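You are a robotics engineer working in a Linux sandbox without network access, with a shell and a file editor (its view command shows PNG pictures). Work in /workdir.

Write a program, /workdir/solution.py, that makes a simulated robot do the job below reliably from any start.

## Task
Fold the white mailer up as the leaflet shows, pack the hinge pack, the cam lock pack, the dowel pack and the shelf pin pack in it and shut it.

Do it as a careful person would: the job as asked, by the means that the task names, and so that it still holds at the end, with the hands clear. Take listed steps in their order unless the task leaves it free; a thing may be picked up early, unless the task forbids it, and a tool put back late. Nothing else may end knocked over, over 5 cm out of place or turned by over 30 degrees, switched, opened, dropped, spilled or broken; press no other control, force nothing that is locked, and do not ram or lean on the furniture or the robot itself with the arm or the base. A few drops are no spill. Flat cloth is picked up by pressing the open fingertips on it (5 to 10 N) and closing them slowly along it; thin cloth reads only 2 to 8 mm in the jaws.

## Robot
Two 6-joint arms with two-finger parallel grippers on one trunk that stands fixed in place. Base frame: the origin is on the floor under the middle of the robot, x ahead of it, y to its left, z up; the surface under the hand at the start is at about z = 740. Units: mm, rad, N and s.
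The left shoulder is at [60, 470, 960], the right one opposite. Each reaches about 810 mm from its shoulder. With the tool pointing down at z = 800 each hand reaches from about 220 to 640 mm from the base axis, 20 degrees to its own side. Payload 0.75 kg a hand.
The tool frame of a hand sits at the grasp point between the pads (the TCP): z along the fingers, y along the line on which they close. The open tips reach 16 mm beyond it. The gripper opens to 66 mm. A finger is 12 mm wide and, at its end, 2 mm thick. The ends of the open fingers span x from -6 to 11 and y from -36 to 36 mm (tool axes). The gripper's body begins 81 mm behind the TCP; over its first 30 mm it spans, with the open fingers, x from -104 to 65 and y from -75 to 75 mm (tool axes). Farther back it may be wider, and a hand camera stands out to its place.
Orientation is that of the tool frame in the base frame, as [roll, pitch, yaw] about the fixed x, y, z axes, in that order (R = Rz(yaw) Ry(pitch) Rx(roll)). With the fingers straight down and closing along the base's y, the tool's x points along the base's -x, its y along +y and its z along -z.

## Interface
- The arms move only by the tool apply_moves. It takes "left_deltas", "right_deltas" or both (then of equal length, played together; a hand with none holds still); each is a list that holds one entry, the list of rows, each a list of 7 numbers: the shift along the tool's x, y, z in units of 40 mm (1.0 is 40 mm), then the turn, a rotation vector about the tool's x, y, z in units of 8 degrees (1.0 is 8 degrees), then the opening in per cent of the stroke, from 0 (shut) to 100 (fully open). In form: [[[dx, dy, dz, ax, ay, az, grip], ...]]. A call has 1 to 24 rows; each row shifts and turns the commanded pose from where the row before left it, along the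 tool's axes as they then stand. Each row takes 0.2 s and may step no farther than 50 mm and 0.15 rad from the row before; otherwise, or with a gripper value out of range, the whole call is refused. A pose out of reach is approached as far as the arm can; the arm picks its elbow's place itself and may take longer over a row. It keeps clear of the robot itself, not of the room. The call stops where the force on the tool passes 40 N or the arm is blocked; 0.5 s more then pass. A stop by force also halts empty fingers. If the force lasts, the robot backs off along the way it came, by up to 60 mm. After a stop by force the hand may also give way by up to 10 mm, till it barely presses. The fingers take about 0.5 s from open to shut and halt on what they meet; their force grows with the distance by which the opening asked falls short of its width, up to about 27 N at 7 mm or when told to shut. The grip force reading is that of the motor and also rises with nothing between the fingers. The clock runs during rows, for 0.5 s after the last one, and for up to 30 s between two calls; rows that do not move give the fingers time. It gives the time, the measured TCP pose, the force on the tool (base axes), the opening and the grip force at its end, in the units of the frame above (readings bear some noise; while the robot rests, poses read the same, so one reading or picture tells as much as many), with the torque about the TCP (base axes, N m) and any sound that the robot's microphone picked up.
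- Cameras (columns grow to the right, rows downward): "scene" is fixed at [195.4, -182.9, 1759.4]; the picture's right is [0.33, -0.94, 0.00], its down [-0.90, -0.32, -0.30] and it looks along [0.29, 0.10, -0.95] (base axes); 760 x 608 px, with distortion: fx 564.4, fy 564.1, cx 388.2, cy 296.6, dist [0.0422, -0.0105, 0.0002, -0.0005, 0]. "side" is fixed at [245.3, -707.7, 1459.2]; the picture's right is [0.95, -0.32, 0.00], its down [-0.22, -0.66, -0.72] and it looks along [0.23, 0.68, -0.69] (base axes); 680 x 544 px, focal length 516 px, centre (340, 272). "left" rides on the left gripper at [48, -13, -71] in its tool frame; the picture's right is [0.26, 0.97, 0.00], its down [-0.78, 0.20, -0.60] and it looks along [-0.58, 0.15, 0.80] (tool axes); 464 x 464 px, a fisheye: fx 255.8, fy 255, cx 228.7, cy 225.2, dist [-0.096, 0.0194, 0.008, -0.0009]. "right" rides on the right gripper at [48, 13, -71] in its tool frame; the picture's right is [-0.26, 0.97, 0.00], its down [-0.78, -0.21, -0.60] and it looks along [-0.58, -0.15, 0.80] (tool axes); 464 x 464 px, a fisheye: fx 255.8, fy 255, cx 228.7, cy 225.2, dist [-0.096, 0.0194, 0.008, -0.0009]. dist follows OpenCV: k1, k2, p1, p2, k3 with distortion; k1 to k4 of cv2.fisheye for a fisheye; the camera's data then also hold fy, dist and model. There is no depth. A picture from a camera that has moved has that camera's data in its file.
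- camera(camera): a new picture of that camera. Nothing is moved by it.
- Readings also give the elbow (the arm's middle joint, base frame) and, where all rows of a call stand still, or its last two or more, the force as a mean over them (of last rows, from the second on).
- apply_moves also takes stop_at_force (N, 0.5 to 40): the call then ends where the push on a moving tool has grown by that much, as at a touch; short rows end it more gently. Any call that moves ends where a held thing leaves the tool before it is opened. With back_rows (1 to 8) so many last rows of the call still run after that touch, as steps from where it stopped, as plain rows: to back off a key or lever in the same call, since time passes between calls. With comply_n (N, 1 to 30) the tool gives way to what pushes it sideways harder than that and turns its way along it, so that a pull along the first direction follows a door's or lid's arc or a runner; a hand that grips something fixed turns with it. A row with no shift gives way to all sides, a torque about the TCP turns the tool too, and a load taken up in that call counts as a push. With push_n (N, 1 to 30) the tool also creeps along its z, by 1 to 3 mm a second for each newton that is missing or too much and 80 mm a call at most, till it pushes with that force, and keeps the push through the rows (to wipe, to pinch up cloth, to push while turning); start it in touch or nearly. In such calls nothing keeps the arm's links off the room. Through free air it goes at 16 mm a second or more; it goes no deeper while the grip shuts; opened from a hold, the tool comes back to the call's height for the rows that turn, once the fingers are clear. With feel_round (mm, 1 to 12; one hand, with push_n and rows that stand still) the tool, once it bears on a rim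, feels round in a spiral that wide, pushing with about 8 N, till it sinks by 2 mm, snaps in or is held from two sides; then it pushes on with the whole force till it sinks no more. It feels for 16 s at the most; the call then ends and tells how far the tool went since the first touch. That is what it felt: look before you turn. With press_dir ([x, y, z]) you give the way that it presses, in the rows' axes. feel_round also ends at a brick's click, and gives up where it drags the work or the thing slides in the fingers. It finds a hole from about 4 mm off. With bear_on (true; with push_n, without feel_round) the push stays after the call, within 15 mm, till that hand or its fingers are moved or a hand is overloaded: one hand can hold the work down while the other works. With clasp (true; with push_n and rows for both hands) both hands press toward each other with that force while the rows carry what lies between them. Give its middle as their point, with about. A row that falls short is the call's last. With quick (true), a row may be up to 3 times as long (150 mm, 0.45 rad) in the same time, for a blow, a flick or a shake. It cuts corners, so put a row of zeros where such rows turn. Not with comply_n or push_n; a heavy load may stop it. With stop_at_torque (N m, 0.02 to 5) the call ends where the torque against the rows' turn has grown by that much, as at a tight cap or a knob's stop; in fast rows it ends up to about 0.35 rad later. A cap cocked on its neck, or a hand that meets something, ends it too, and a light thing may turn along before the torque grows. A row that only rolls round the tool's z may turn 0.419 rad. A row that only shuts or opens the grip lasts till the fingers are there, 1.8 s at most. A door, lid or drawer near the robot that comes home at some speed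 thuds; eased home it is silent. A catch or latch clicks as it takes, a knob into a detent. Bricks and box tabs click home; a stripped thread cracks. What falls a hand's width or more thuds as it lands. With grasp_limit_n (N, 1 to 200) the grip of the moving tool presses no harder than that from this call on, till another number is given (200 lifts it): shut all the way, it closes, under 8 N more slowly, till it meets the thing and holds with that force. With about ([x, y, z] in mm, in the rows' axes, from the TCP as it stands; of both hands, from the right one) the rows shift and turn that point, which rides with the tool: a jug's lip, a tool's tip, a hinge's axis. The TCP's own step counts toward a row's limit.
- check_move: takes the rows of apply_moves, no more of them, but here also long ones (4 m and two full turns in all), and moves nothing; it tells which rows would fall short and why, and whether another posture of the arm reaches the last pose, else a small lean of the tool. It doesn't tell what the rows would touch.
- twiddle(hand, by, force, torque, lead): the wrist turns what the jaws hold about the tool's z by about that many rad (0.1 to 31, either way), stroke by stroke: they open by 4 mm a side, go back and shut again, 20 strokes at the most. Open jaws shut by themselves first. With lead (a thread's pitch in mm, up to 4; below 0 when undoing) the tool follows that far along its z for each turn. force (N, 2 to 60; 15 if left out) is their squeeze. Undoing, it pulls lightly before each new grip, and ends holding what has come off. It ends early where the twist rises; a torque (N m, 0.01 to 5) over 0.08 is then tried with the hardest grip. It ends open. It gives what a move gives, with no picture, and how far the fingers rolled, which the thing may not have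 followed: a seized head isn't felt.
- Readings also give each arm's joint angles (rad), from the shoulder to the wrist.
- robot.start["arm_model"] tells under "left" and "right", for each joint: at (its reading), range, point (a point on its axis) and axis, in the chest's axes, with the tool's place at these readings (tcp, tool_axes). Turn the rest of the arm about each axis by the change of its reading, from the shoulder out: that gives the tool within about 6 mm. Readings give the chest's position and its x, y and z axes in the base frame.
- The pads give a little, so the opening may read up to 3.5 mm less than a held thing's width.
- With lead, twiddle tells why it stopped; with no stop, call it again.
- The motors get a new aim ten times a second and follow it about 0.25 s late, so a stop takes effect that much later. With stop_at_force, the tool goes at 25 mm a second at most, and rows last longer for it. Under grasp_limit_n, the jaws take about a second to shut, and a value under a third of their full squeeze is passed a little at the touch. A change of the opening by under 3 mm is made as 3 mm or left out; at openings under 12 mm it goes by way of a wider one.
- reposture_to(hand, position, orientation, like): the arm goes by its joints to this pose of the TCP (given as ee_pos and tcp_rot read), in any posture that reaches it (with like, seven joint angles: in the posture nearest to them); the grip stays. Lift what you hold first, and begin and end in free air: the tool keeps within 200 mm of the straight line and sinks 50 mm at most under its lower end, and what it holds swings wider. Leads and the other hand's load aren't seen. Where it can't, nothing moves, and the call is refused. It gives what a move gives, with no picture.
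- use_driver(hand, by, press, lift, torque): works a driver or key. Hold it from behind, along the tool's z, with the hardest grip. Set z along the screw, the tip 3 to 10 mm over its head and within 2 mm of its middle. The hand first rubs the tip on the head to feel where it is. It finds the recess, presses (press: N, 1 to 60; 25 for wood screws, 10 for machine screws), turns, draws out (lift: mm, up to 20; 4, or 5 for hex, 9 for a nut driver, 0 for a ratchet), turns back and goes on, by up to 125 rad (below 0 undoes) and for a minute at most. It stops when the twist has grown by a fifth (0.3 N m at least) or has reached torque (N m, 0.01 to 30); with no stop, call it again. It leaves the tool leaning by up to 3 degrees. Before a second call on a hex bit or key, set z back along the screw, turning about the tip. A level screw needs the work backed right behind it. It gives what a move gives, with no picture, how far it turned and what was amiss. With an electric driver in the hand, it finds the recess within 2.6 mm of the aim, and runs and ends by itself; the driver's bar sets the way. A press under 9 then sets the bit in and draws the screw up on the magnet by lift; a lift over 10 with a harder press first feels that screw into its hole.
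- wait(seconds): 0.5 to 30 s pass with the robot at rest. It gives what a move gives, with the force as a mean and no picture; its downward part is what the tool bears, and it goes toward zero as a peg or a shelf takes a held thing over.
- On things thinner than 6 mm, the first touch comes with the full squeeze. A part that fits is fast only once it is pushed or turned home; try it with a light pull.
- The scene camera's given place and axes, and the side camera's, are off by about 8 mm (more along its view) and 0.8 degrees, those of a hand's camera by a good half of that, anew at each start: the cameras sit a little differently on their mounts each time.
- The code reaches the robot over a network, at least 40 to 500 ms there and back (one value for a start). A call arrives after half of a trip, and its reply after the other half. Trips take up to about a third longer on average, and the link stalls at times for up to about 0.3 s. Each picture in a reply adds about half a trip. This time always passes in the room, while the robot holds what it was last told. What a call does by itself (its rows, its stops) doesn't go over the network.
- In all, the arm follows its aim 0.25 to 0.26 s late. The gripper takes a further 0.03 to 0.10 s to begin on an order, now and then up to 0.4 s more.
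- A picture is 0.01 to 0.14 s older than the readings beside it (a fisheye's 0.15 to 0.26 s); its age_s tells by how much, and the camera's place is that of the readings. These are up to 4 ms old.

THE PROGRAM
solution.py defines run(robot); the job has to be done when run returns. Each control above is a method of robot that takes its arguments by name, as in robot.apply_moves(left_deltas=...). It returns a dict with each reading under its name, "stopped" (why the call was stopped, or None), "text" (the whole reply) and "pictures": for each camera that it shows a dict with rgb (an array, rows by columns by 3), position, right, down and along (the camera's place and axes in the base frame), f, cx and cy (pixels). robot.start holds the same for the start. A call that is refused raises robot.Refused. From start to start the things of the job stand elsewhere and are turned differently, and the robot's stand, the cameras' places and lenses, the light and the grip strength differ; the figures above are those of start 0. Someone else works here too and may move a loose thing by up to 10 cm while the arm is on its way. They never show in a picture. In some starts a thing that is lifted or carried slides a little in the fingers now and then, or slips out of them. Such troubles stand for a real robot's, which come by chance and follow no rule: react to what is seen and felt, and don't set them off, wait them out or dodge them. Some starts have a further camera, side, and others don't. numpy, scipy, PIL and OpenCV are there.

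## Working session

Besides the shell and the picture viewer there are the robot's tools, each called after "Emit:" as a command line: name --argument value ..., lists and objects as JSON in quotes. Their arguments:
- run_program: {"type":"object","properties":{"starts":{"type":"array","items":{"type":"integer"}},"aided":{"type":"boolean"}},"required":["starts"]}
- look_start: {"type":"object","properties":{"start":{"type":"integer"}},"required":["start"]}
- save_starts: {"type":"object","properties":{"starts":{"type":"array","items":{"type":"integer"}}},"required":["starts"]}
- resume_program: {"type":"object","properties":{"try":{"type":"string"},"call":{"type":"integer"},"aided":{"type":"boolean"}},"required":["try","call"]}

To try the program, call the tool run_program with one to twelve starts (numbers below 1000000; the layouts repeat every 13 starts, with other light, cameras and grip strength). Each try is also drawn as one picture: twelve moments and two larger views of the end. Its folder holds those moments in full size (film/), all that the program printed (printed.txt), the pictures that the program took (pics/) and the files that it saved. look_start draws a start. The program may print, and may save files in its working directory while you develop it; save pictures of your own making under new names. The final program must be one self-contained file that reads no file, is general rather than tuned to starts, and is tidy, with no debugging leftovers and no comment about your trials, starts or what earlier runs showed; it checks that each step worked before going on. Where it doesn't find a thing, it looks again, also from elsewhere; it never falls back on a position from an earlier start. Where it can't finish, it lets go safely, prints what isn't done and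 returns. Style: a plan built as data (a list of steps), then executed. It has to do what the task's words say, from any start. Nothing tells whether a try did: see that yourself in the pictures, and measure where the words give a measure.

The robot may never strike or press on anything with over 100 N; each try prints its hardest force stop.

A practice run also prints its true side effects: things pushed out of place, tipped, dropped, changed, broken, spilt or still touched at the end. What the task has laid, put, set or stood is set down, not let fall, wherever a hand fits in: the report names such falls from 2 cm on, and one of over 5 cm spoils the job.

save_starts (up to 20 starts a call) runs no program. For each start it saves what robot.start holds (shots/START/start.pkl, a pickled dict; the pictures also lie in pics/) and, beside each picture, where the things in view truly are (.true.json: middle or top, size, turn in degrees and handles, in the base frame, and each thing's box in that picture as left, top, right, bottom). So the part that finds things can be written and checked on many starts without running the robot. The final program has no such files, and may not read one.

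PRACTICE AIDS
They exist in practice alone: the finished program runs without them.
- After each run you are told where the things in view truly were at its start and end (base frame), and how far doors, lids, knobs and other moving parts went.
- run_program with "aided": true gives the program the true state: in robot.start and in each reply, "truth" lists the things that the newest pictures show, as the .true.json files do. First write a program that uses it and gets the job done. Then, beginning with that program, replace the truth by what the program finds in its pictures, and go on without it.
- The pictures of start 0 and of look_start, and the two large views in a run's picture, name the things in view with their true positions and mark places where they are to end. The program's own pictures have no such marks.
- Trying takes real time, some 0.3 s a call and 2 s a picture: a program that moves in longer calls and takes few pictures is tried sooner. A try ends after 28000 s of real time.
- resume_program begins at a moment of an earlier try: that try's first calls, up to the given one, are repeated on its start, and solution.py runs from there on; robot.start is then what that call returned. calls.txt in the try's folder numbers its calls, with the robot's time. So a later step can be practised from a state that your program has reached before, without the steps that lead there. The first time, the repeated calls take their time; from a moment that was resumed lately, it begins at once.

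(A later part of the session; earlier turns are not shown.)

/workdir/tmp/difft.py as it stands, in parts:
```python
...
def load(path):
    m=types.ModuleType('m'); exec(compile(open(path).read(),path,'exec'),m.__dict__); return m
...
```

```bash
cd /workdir; ls runs/094_start145/pics | tail -60 | tr '\n' ' '; python3 - <<'E'
import glob,cv2,numpy as np
rows=[]
for s in range(136,148):
    f=sorted(glob.glob(f'runs/094_start{s}/film/*.png'))[-1]
    im=cv2.resize(cv2.imread(f),(456,365),interpolation=cv2.INTER_AREA); cv2.putText(im,str(s),(6,24),0,0.8,(0,255,255),2); rows.append(im)
cv2.imwrite('tmp/ends94.png',np.vstack([np.hstack(rows[i:i+4]) for i in (0,4,8)]))
E
cat runs/094_start145/pics/$(ls runs/094_start145/pics | grep scene.json | tail -1) | head -c 600
```

```text
321_left.json 321_left.png 322_right.json 322_right.png 325_left.json 325_left.png 334_scene.json 334_scene.png 335_left.json 335_left.png 336_right.json 336_right.png 338_right.json 338_right.png 347_scene.json 347_scene.png 348_left.json 348_left.png 349_right.json 349_right.png 352_left.json 352_left.png 357_right.json 357_right.png 368_scene.json 368_scene.png 369_left.json 369_left.png 370_right.json 370_right.png 387_scene.json 387_scene.png 388_left.json 388_left.png 389_right.json 389_right.png 404_scene.json 404_scene.png 405_left.json 405_left.png 406_right.json 406_right.png 419_scene.json 419_scene.png 420_left.json 420_left.png 421_right.json 421_right.png 445_scene.json 445_scene.png 446_left.json 446_left.png 447_right.json 447_right.png 457_scene.json 457_scene.png 458_left.json 458_left.png 459_right.json 459_right.png {"position": [260.7, -153.6, 1716.4], "right": [0.8459, -0.5334, 0.0], "down": [-0.5106, -0.8097, -0.2893], "along": [0.1543, 0.2447, -0.9572], "f": 617.7, "cx": 388.2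, "cy": 296.6, "fy": 617.4, "dist": [0.0422, -0.0105, 0.0002, -0.0005, 0], "model": "radial", "age_s": 0.03}
```

View /workdir/tmp/ends94.png

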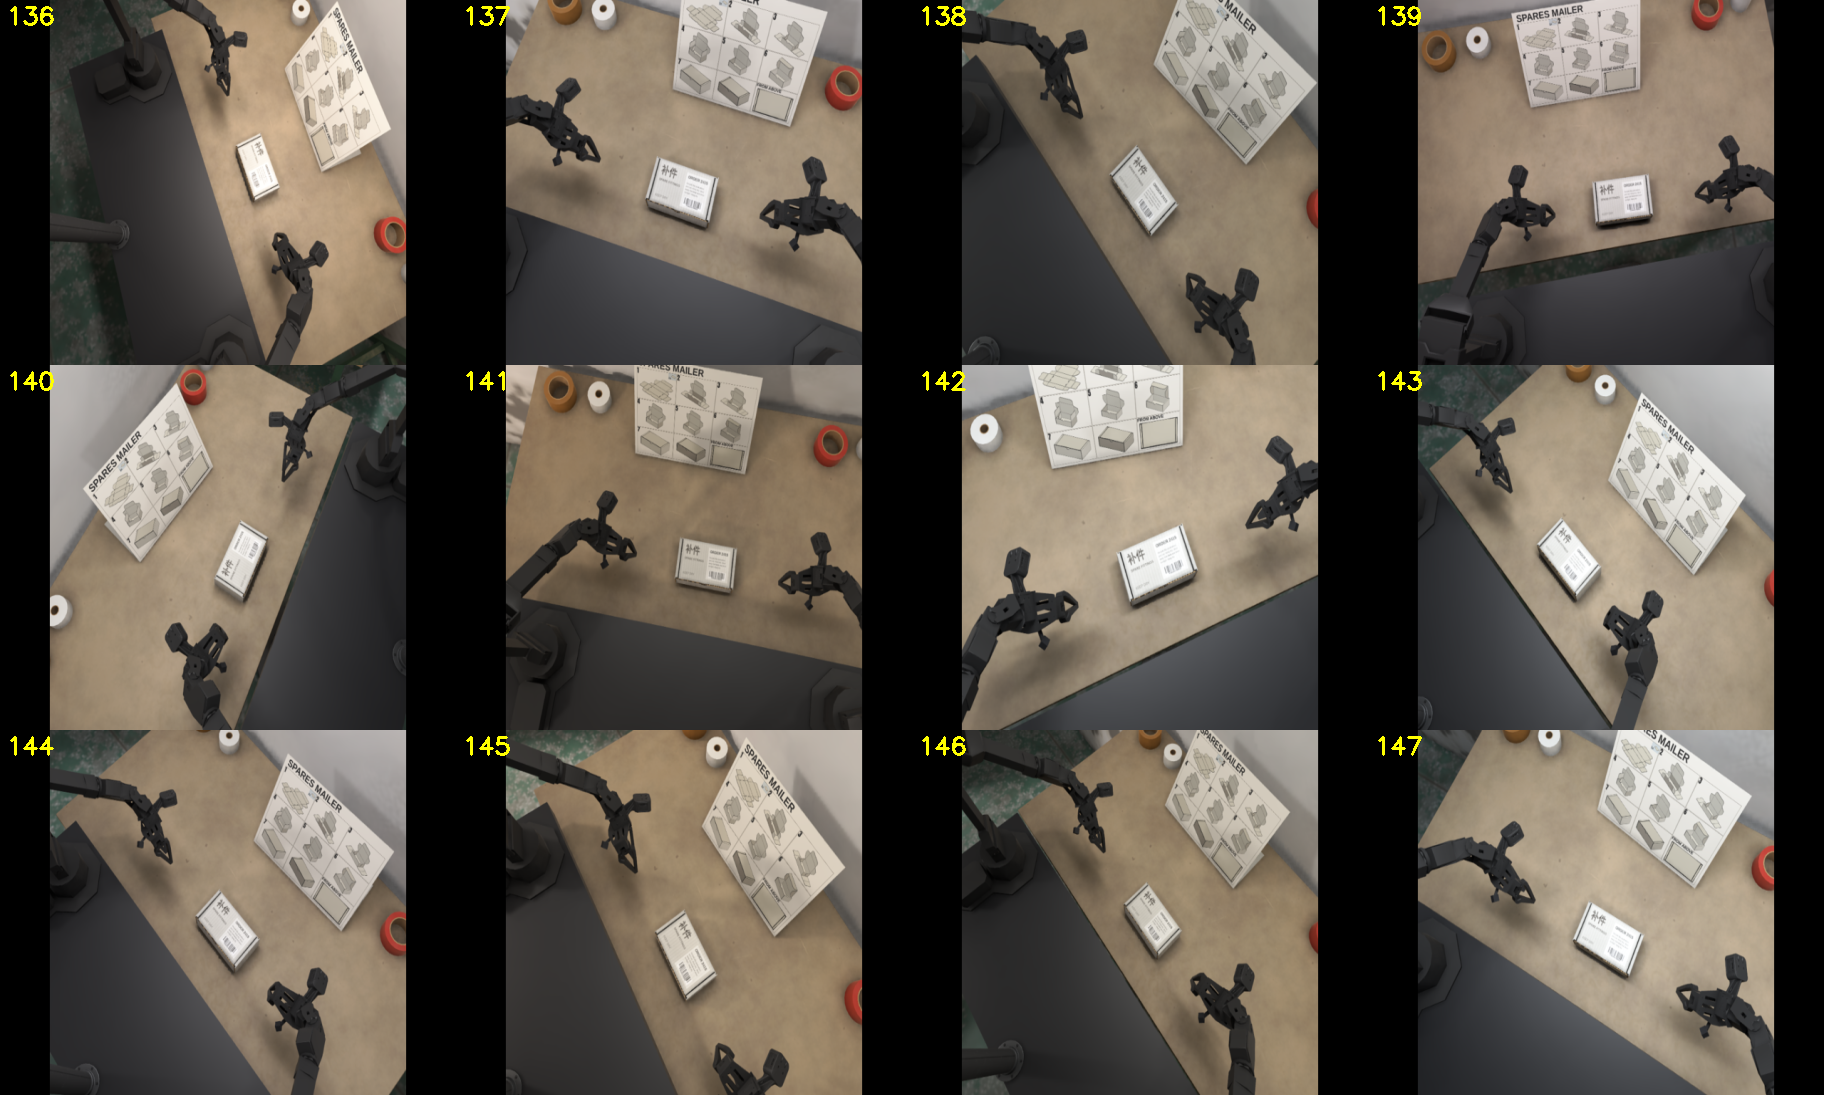

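View /workdir/runs/094_start140/film.png

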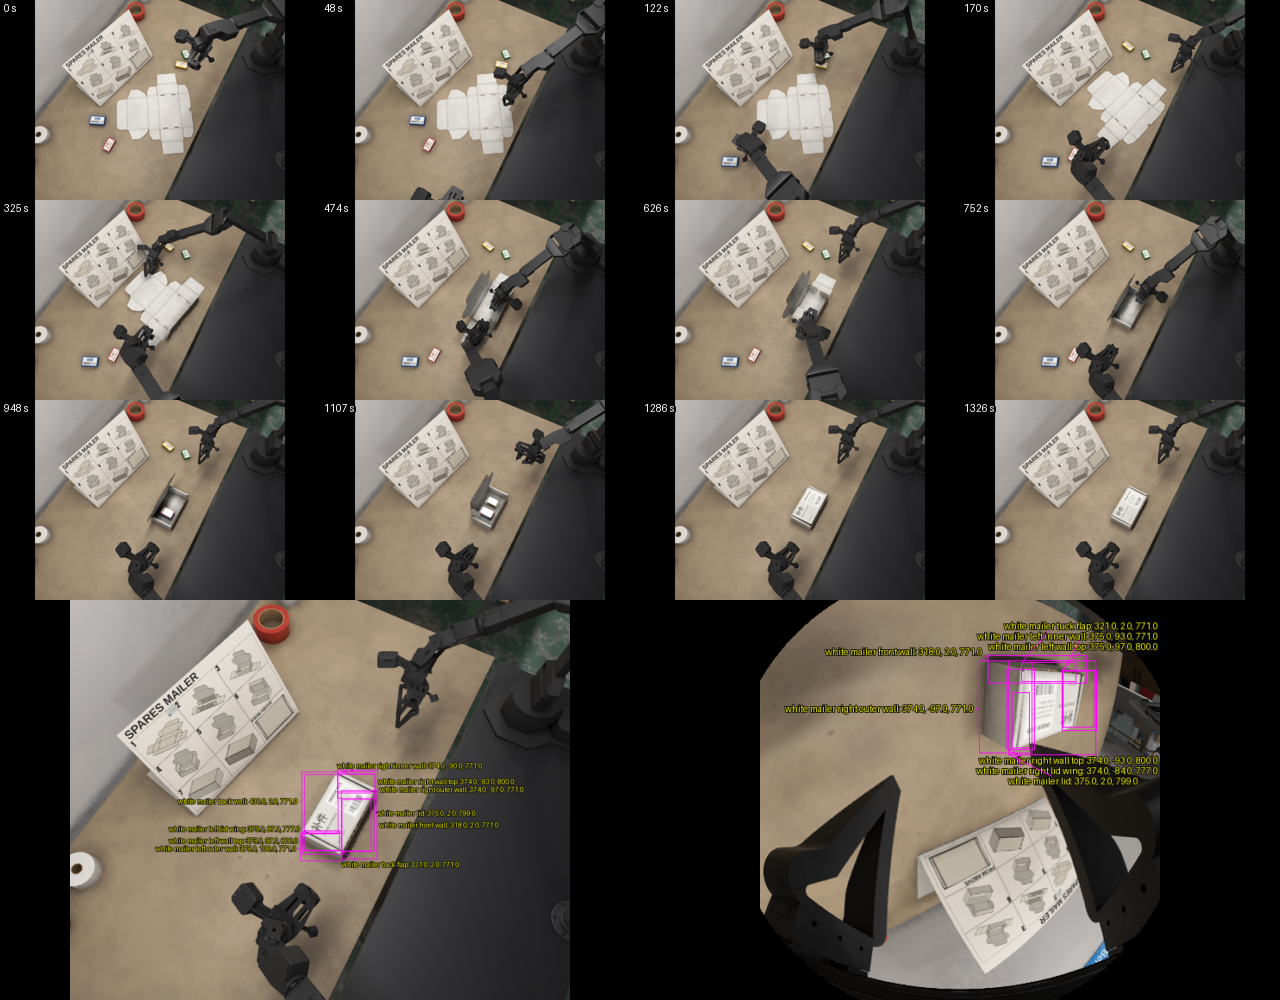

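```bash
cd /workdir; python3 - <<'E'
import glob,cv2,json,numpy as np
rows=[]
for s in (140,141,143,144,145,146,147):
    fs=sorted(glob.glob(f'runs/094_start{s}/pics/*_scene.png'),key=lambda f:int(f.split('/')[-1].split('_')[0]))[-13:-3]
    row=[]
    for f in fs:
        c=json.load(open(f[:-3]+'json')); d=np.array([372,0,775.])-c['position']
        u=c['cx']+c['f']*(d@c['right'])/(d@c['along']); v=c['cy']+c['f']*(d@c['down'])/(d@c['along'])
        a=np.degrees(np.arctan2(-c['down'][1],-c['right'][1]))
        M=cv2.getRotationMatrix2D((u,v),a,1.35); M[:,2]+=np.array([90,65])-(u,v)
        im=cv2.warpAffine(cv2.imread(f),M,(180,130),flags=cv2.INTER_CUBIC); im=(255*(im/255.)**0.75).astype(np.uint8)
        row.append(im)
    row=np.hstack(row); cv2.putText(row,str(s),(4,16),0,0.55,(0,255,255),2); rows.append(row)
cv2.imwrite('tmp/trays94.png',np.vstack(rows))
E
cmp solution.py old/final_f.py && echo same; cat runs/094_start137/printed.txt runs/094_start140/printed.txt
```

```text
same
Trouble while trying to make room: carry: stopped in row 7 (left hand): the held thing left the tool; the commanded pose is now the measured one.
The mailer is folded, packed and shut.
Trouble while trying to pack the cam lock pack: carry: stopped in row 7 (left hand): the held thing left the tool; the commanded pose is now the measured one.
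The mailer is folded, packed and shut.
```

View /workdir/tmp/trays94.png

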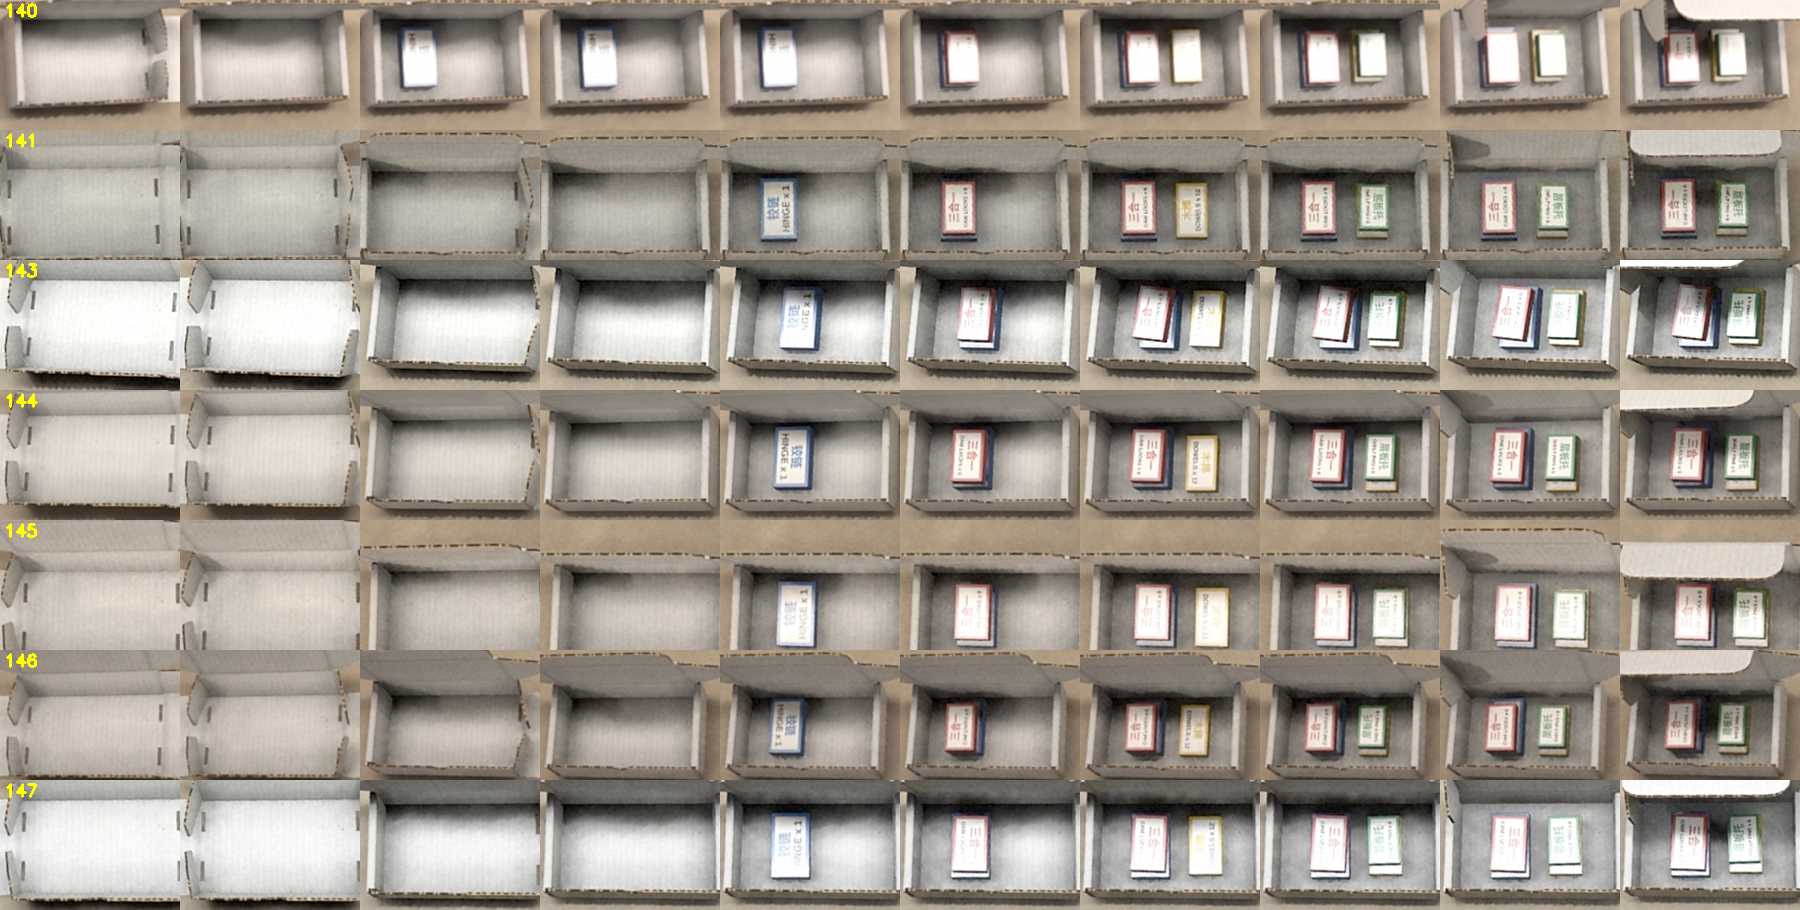

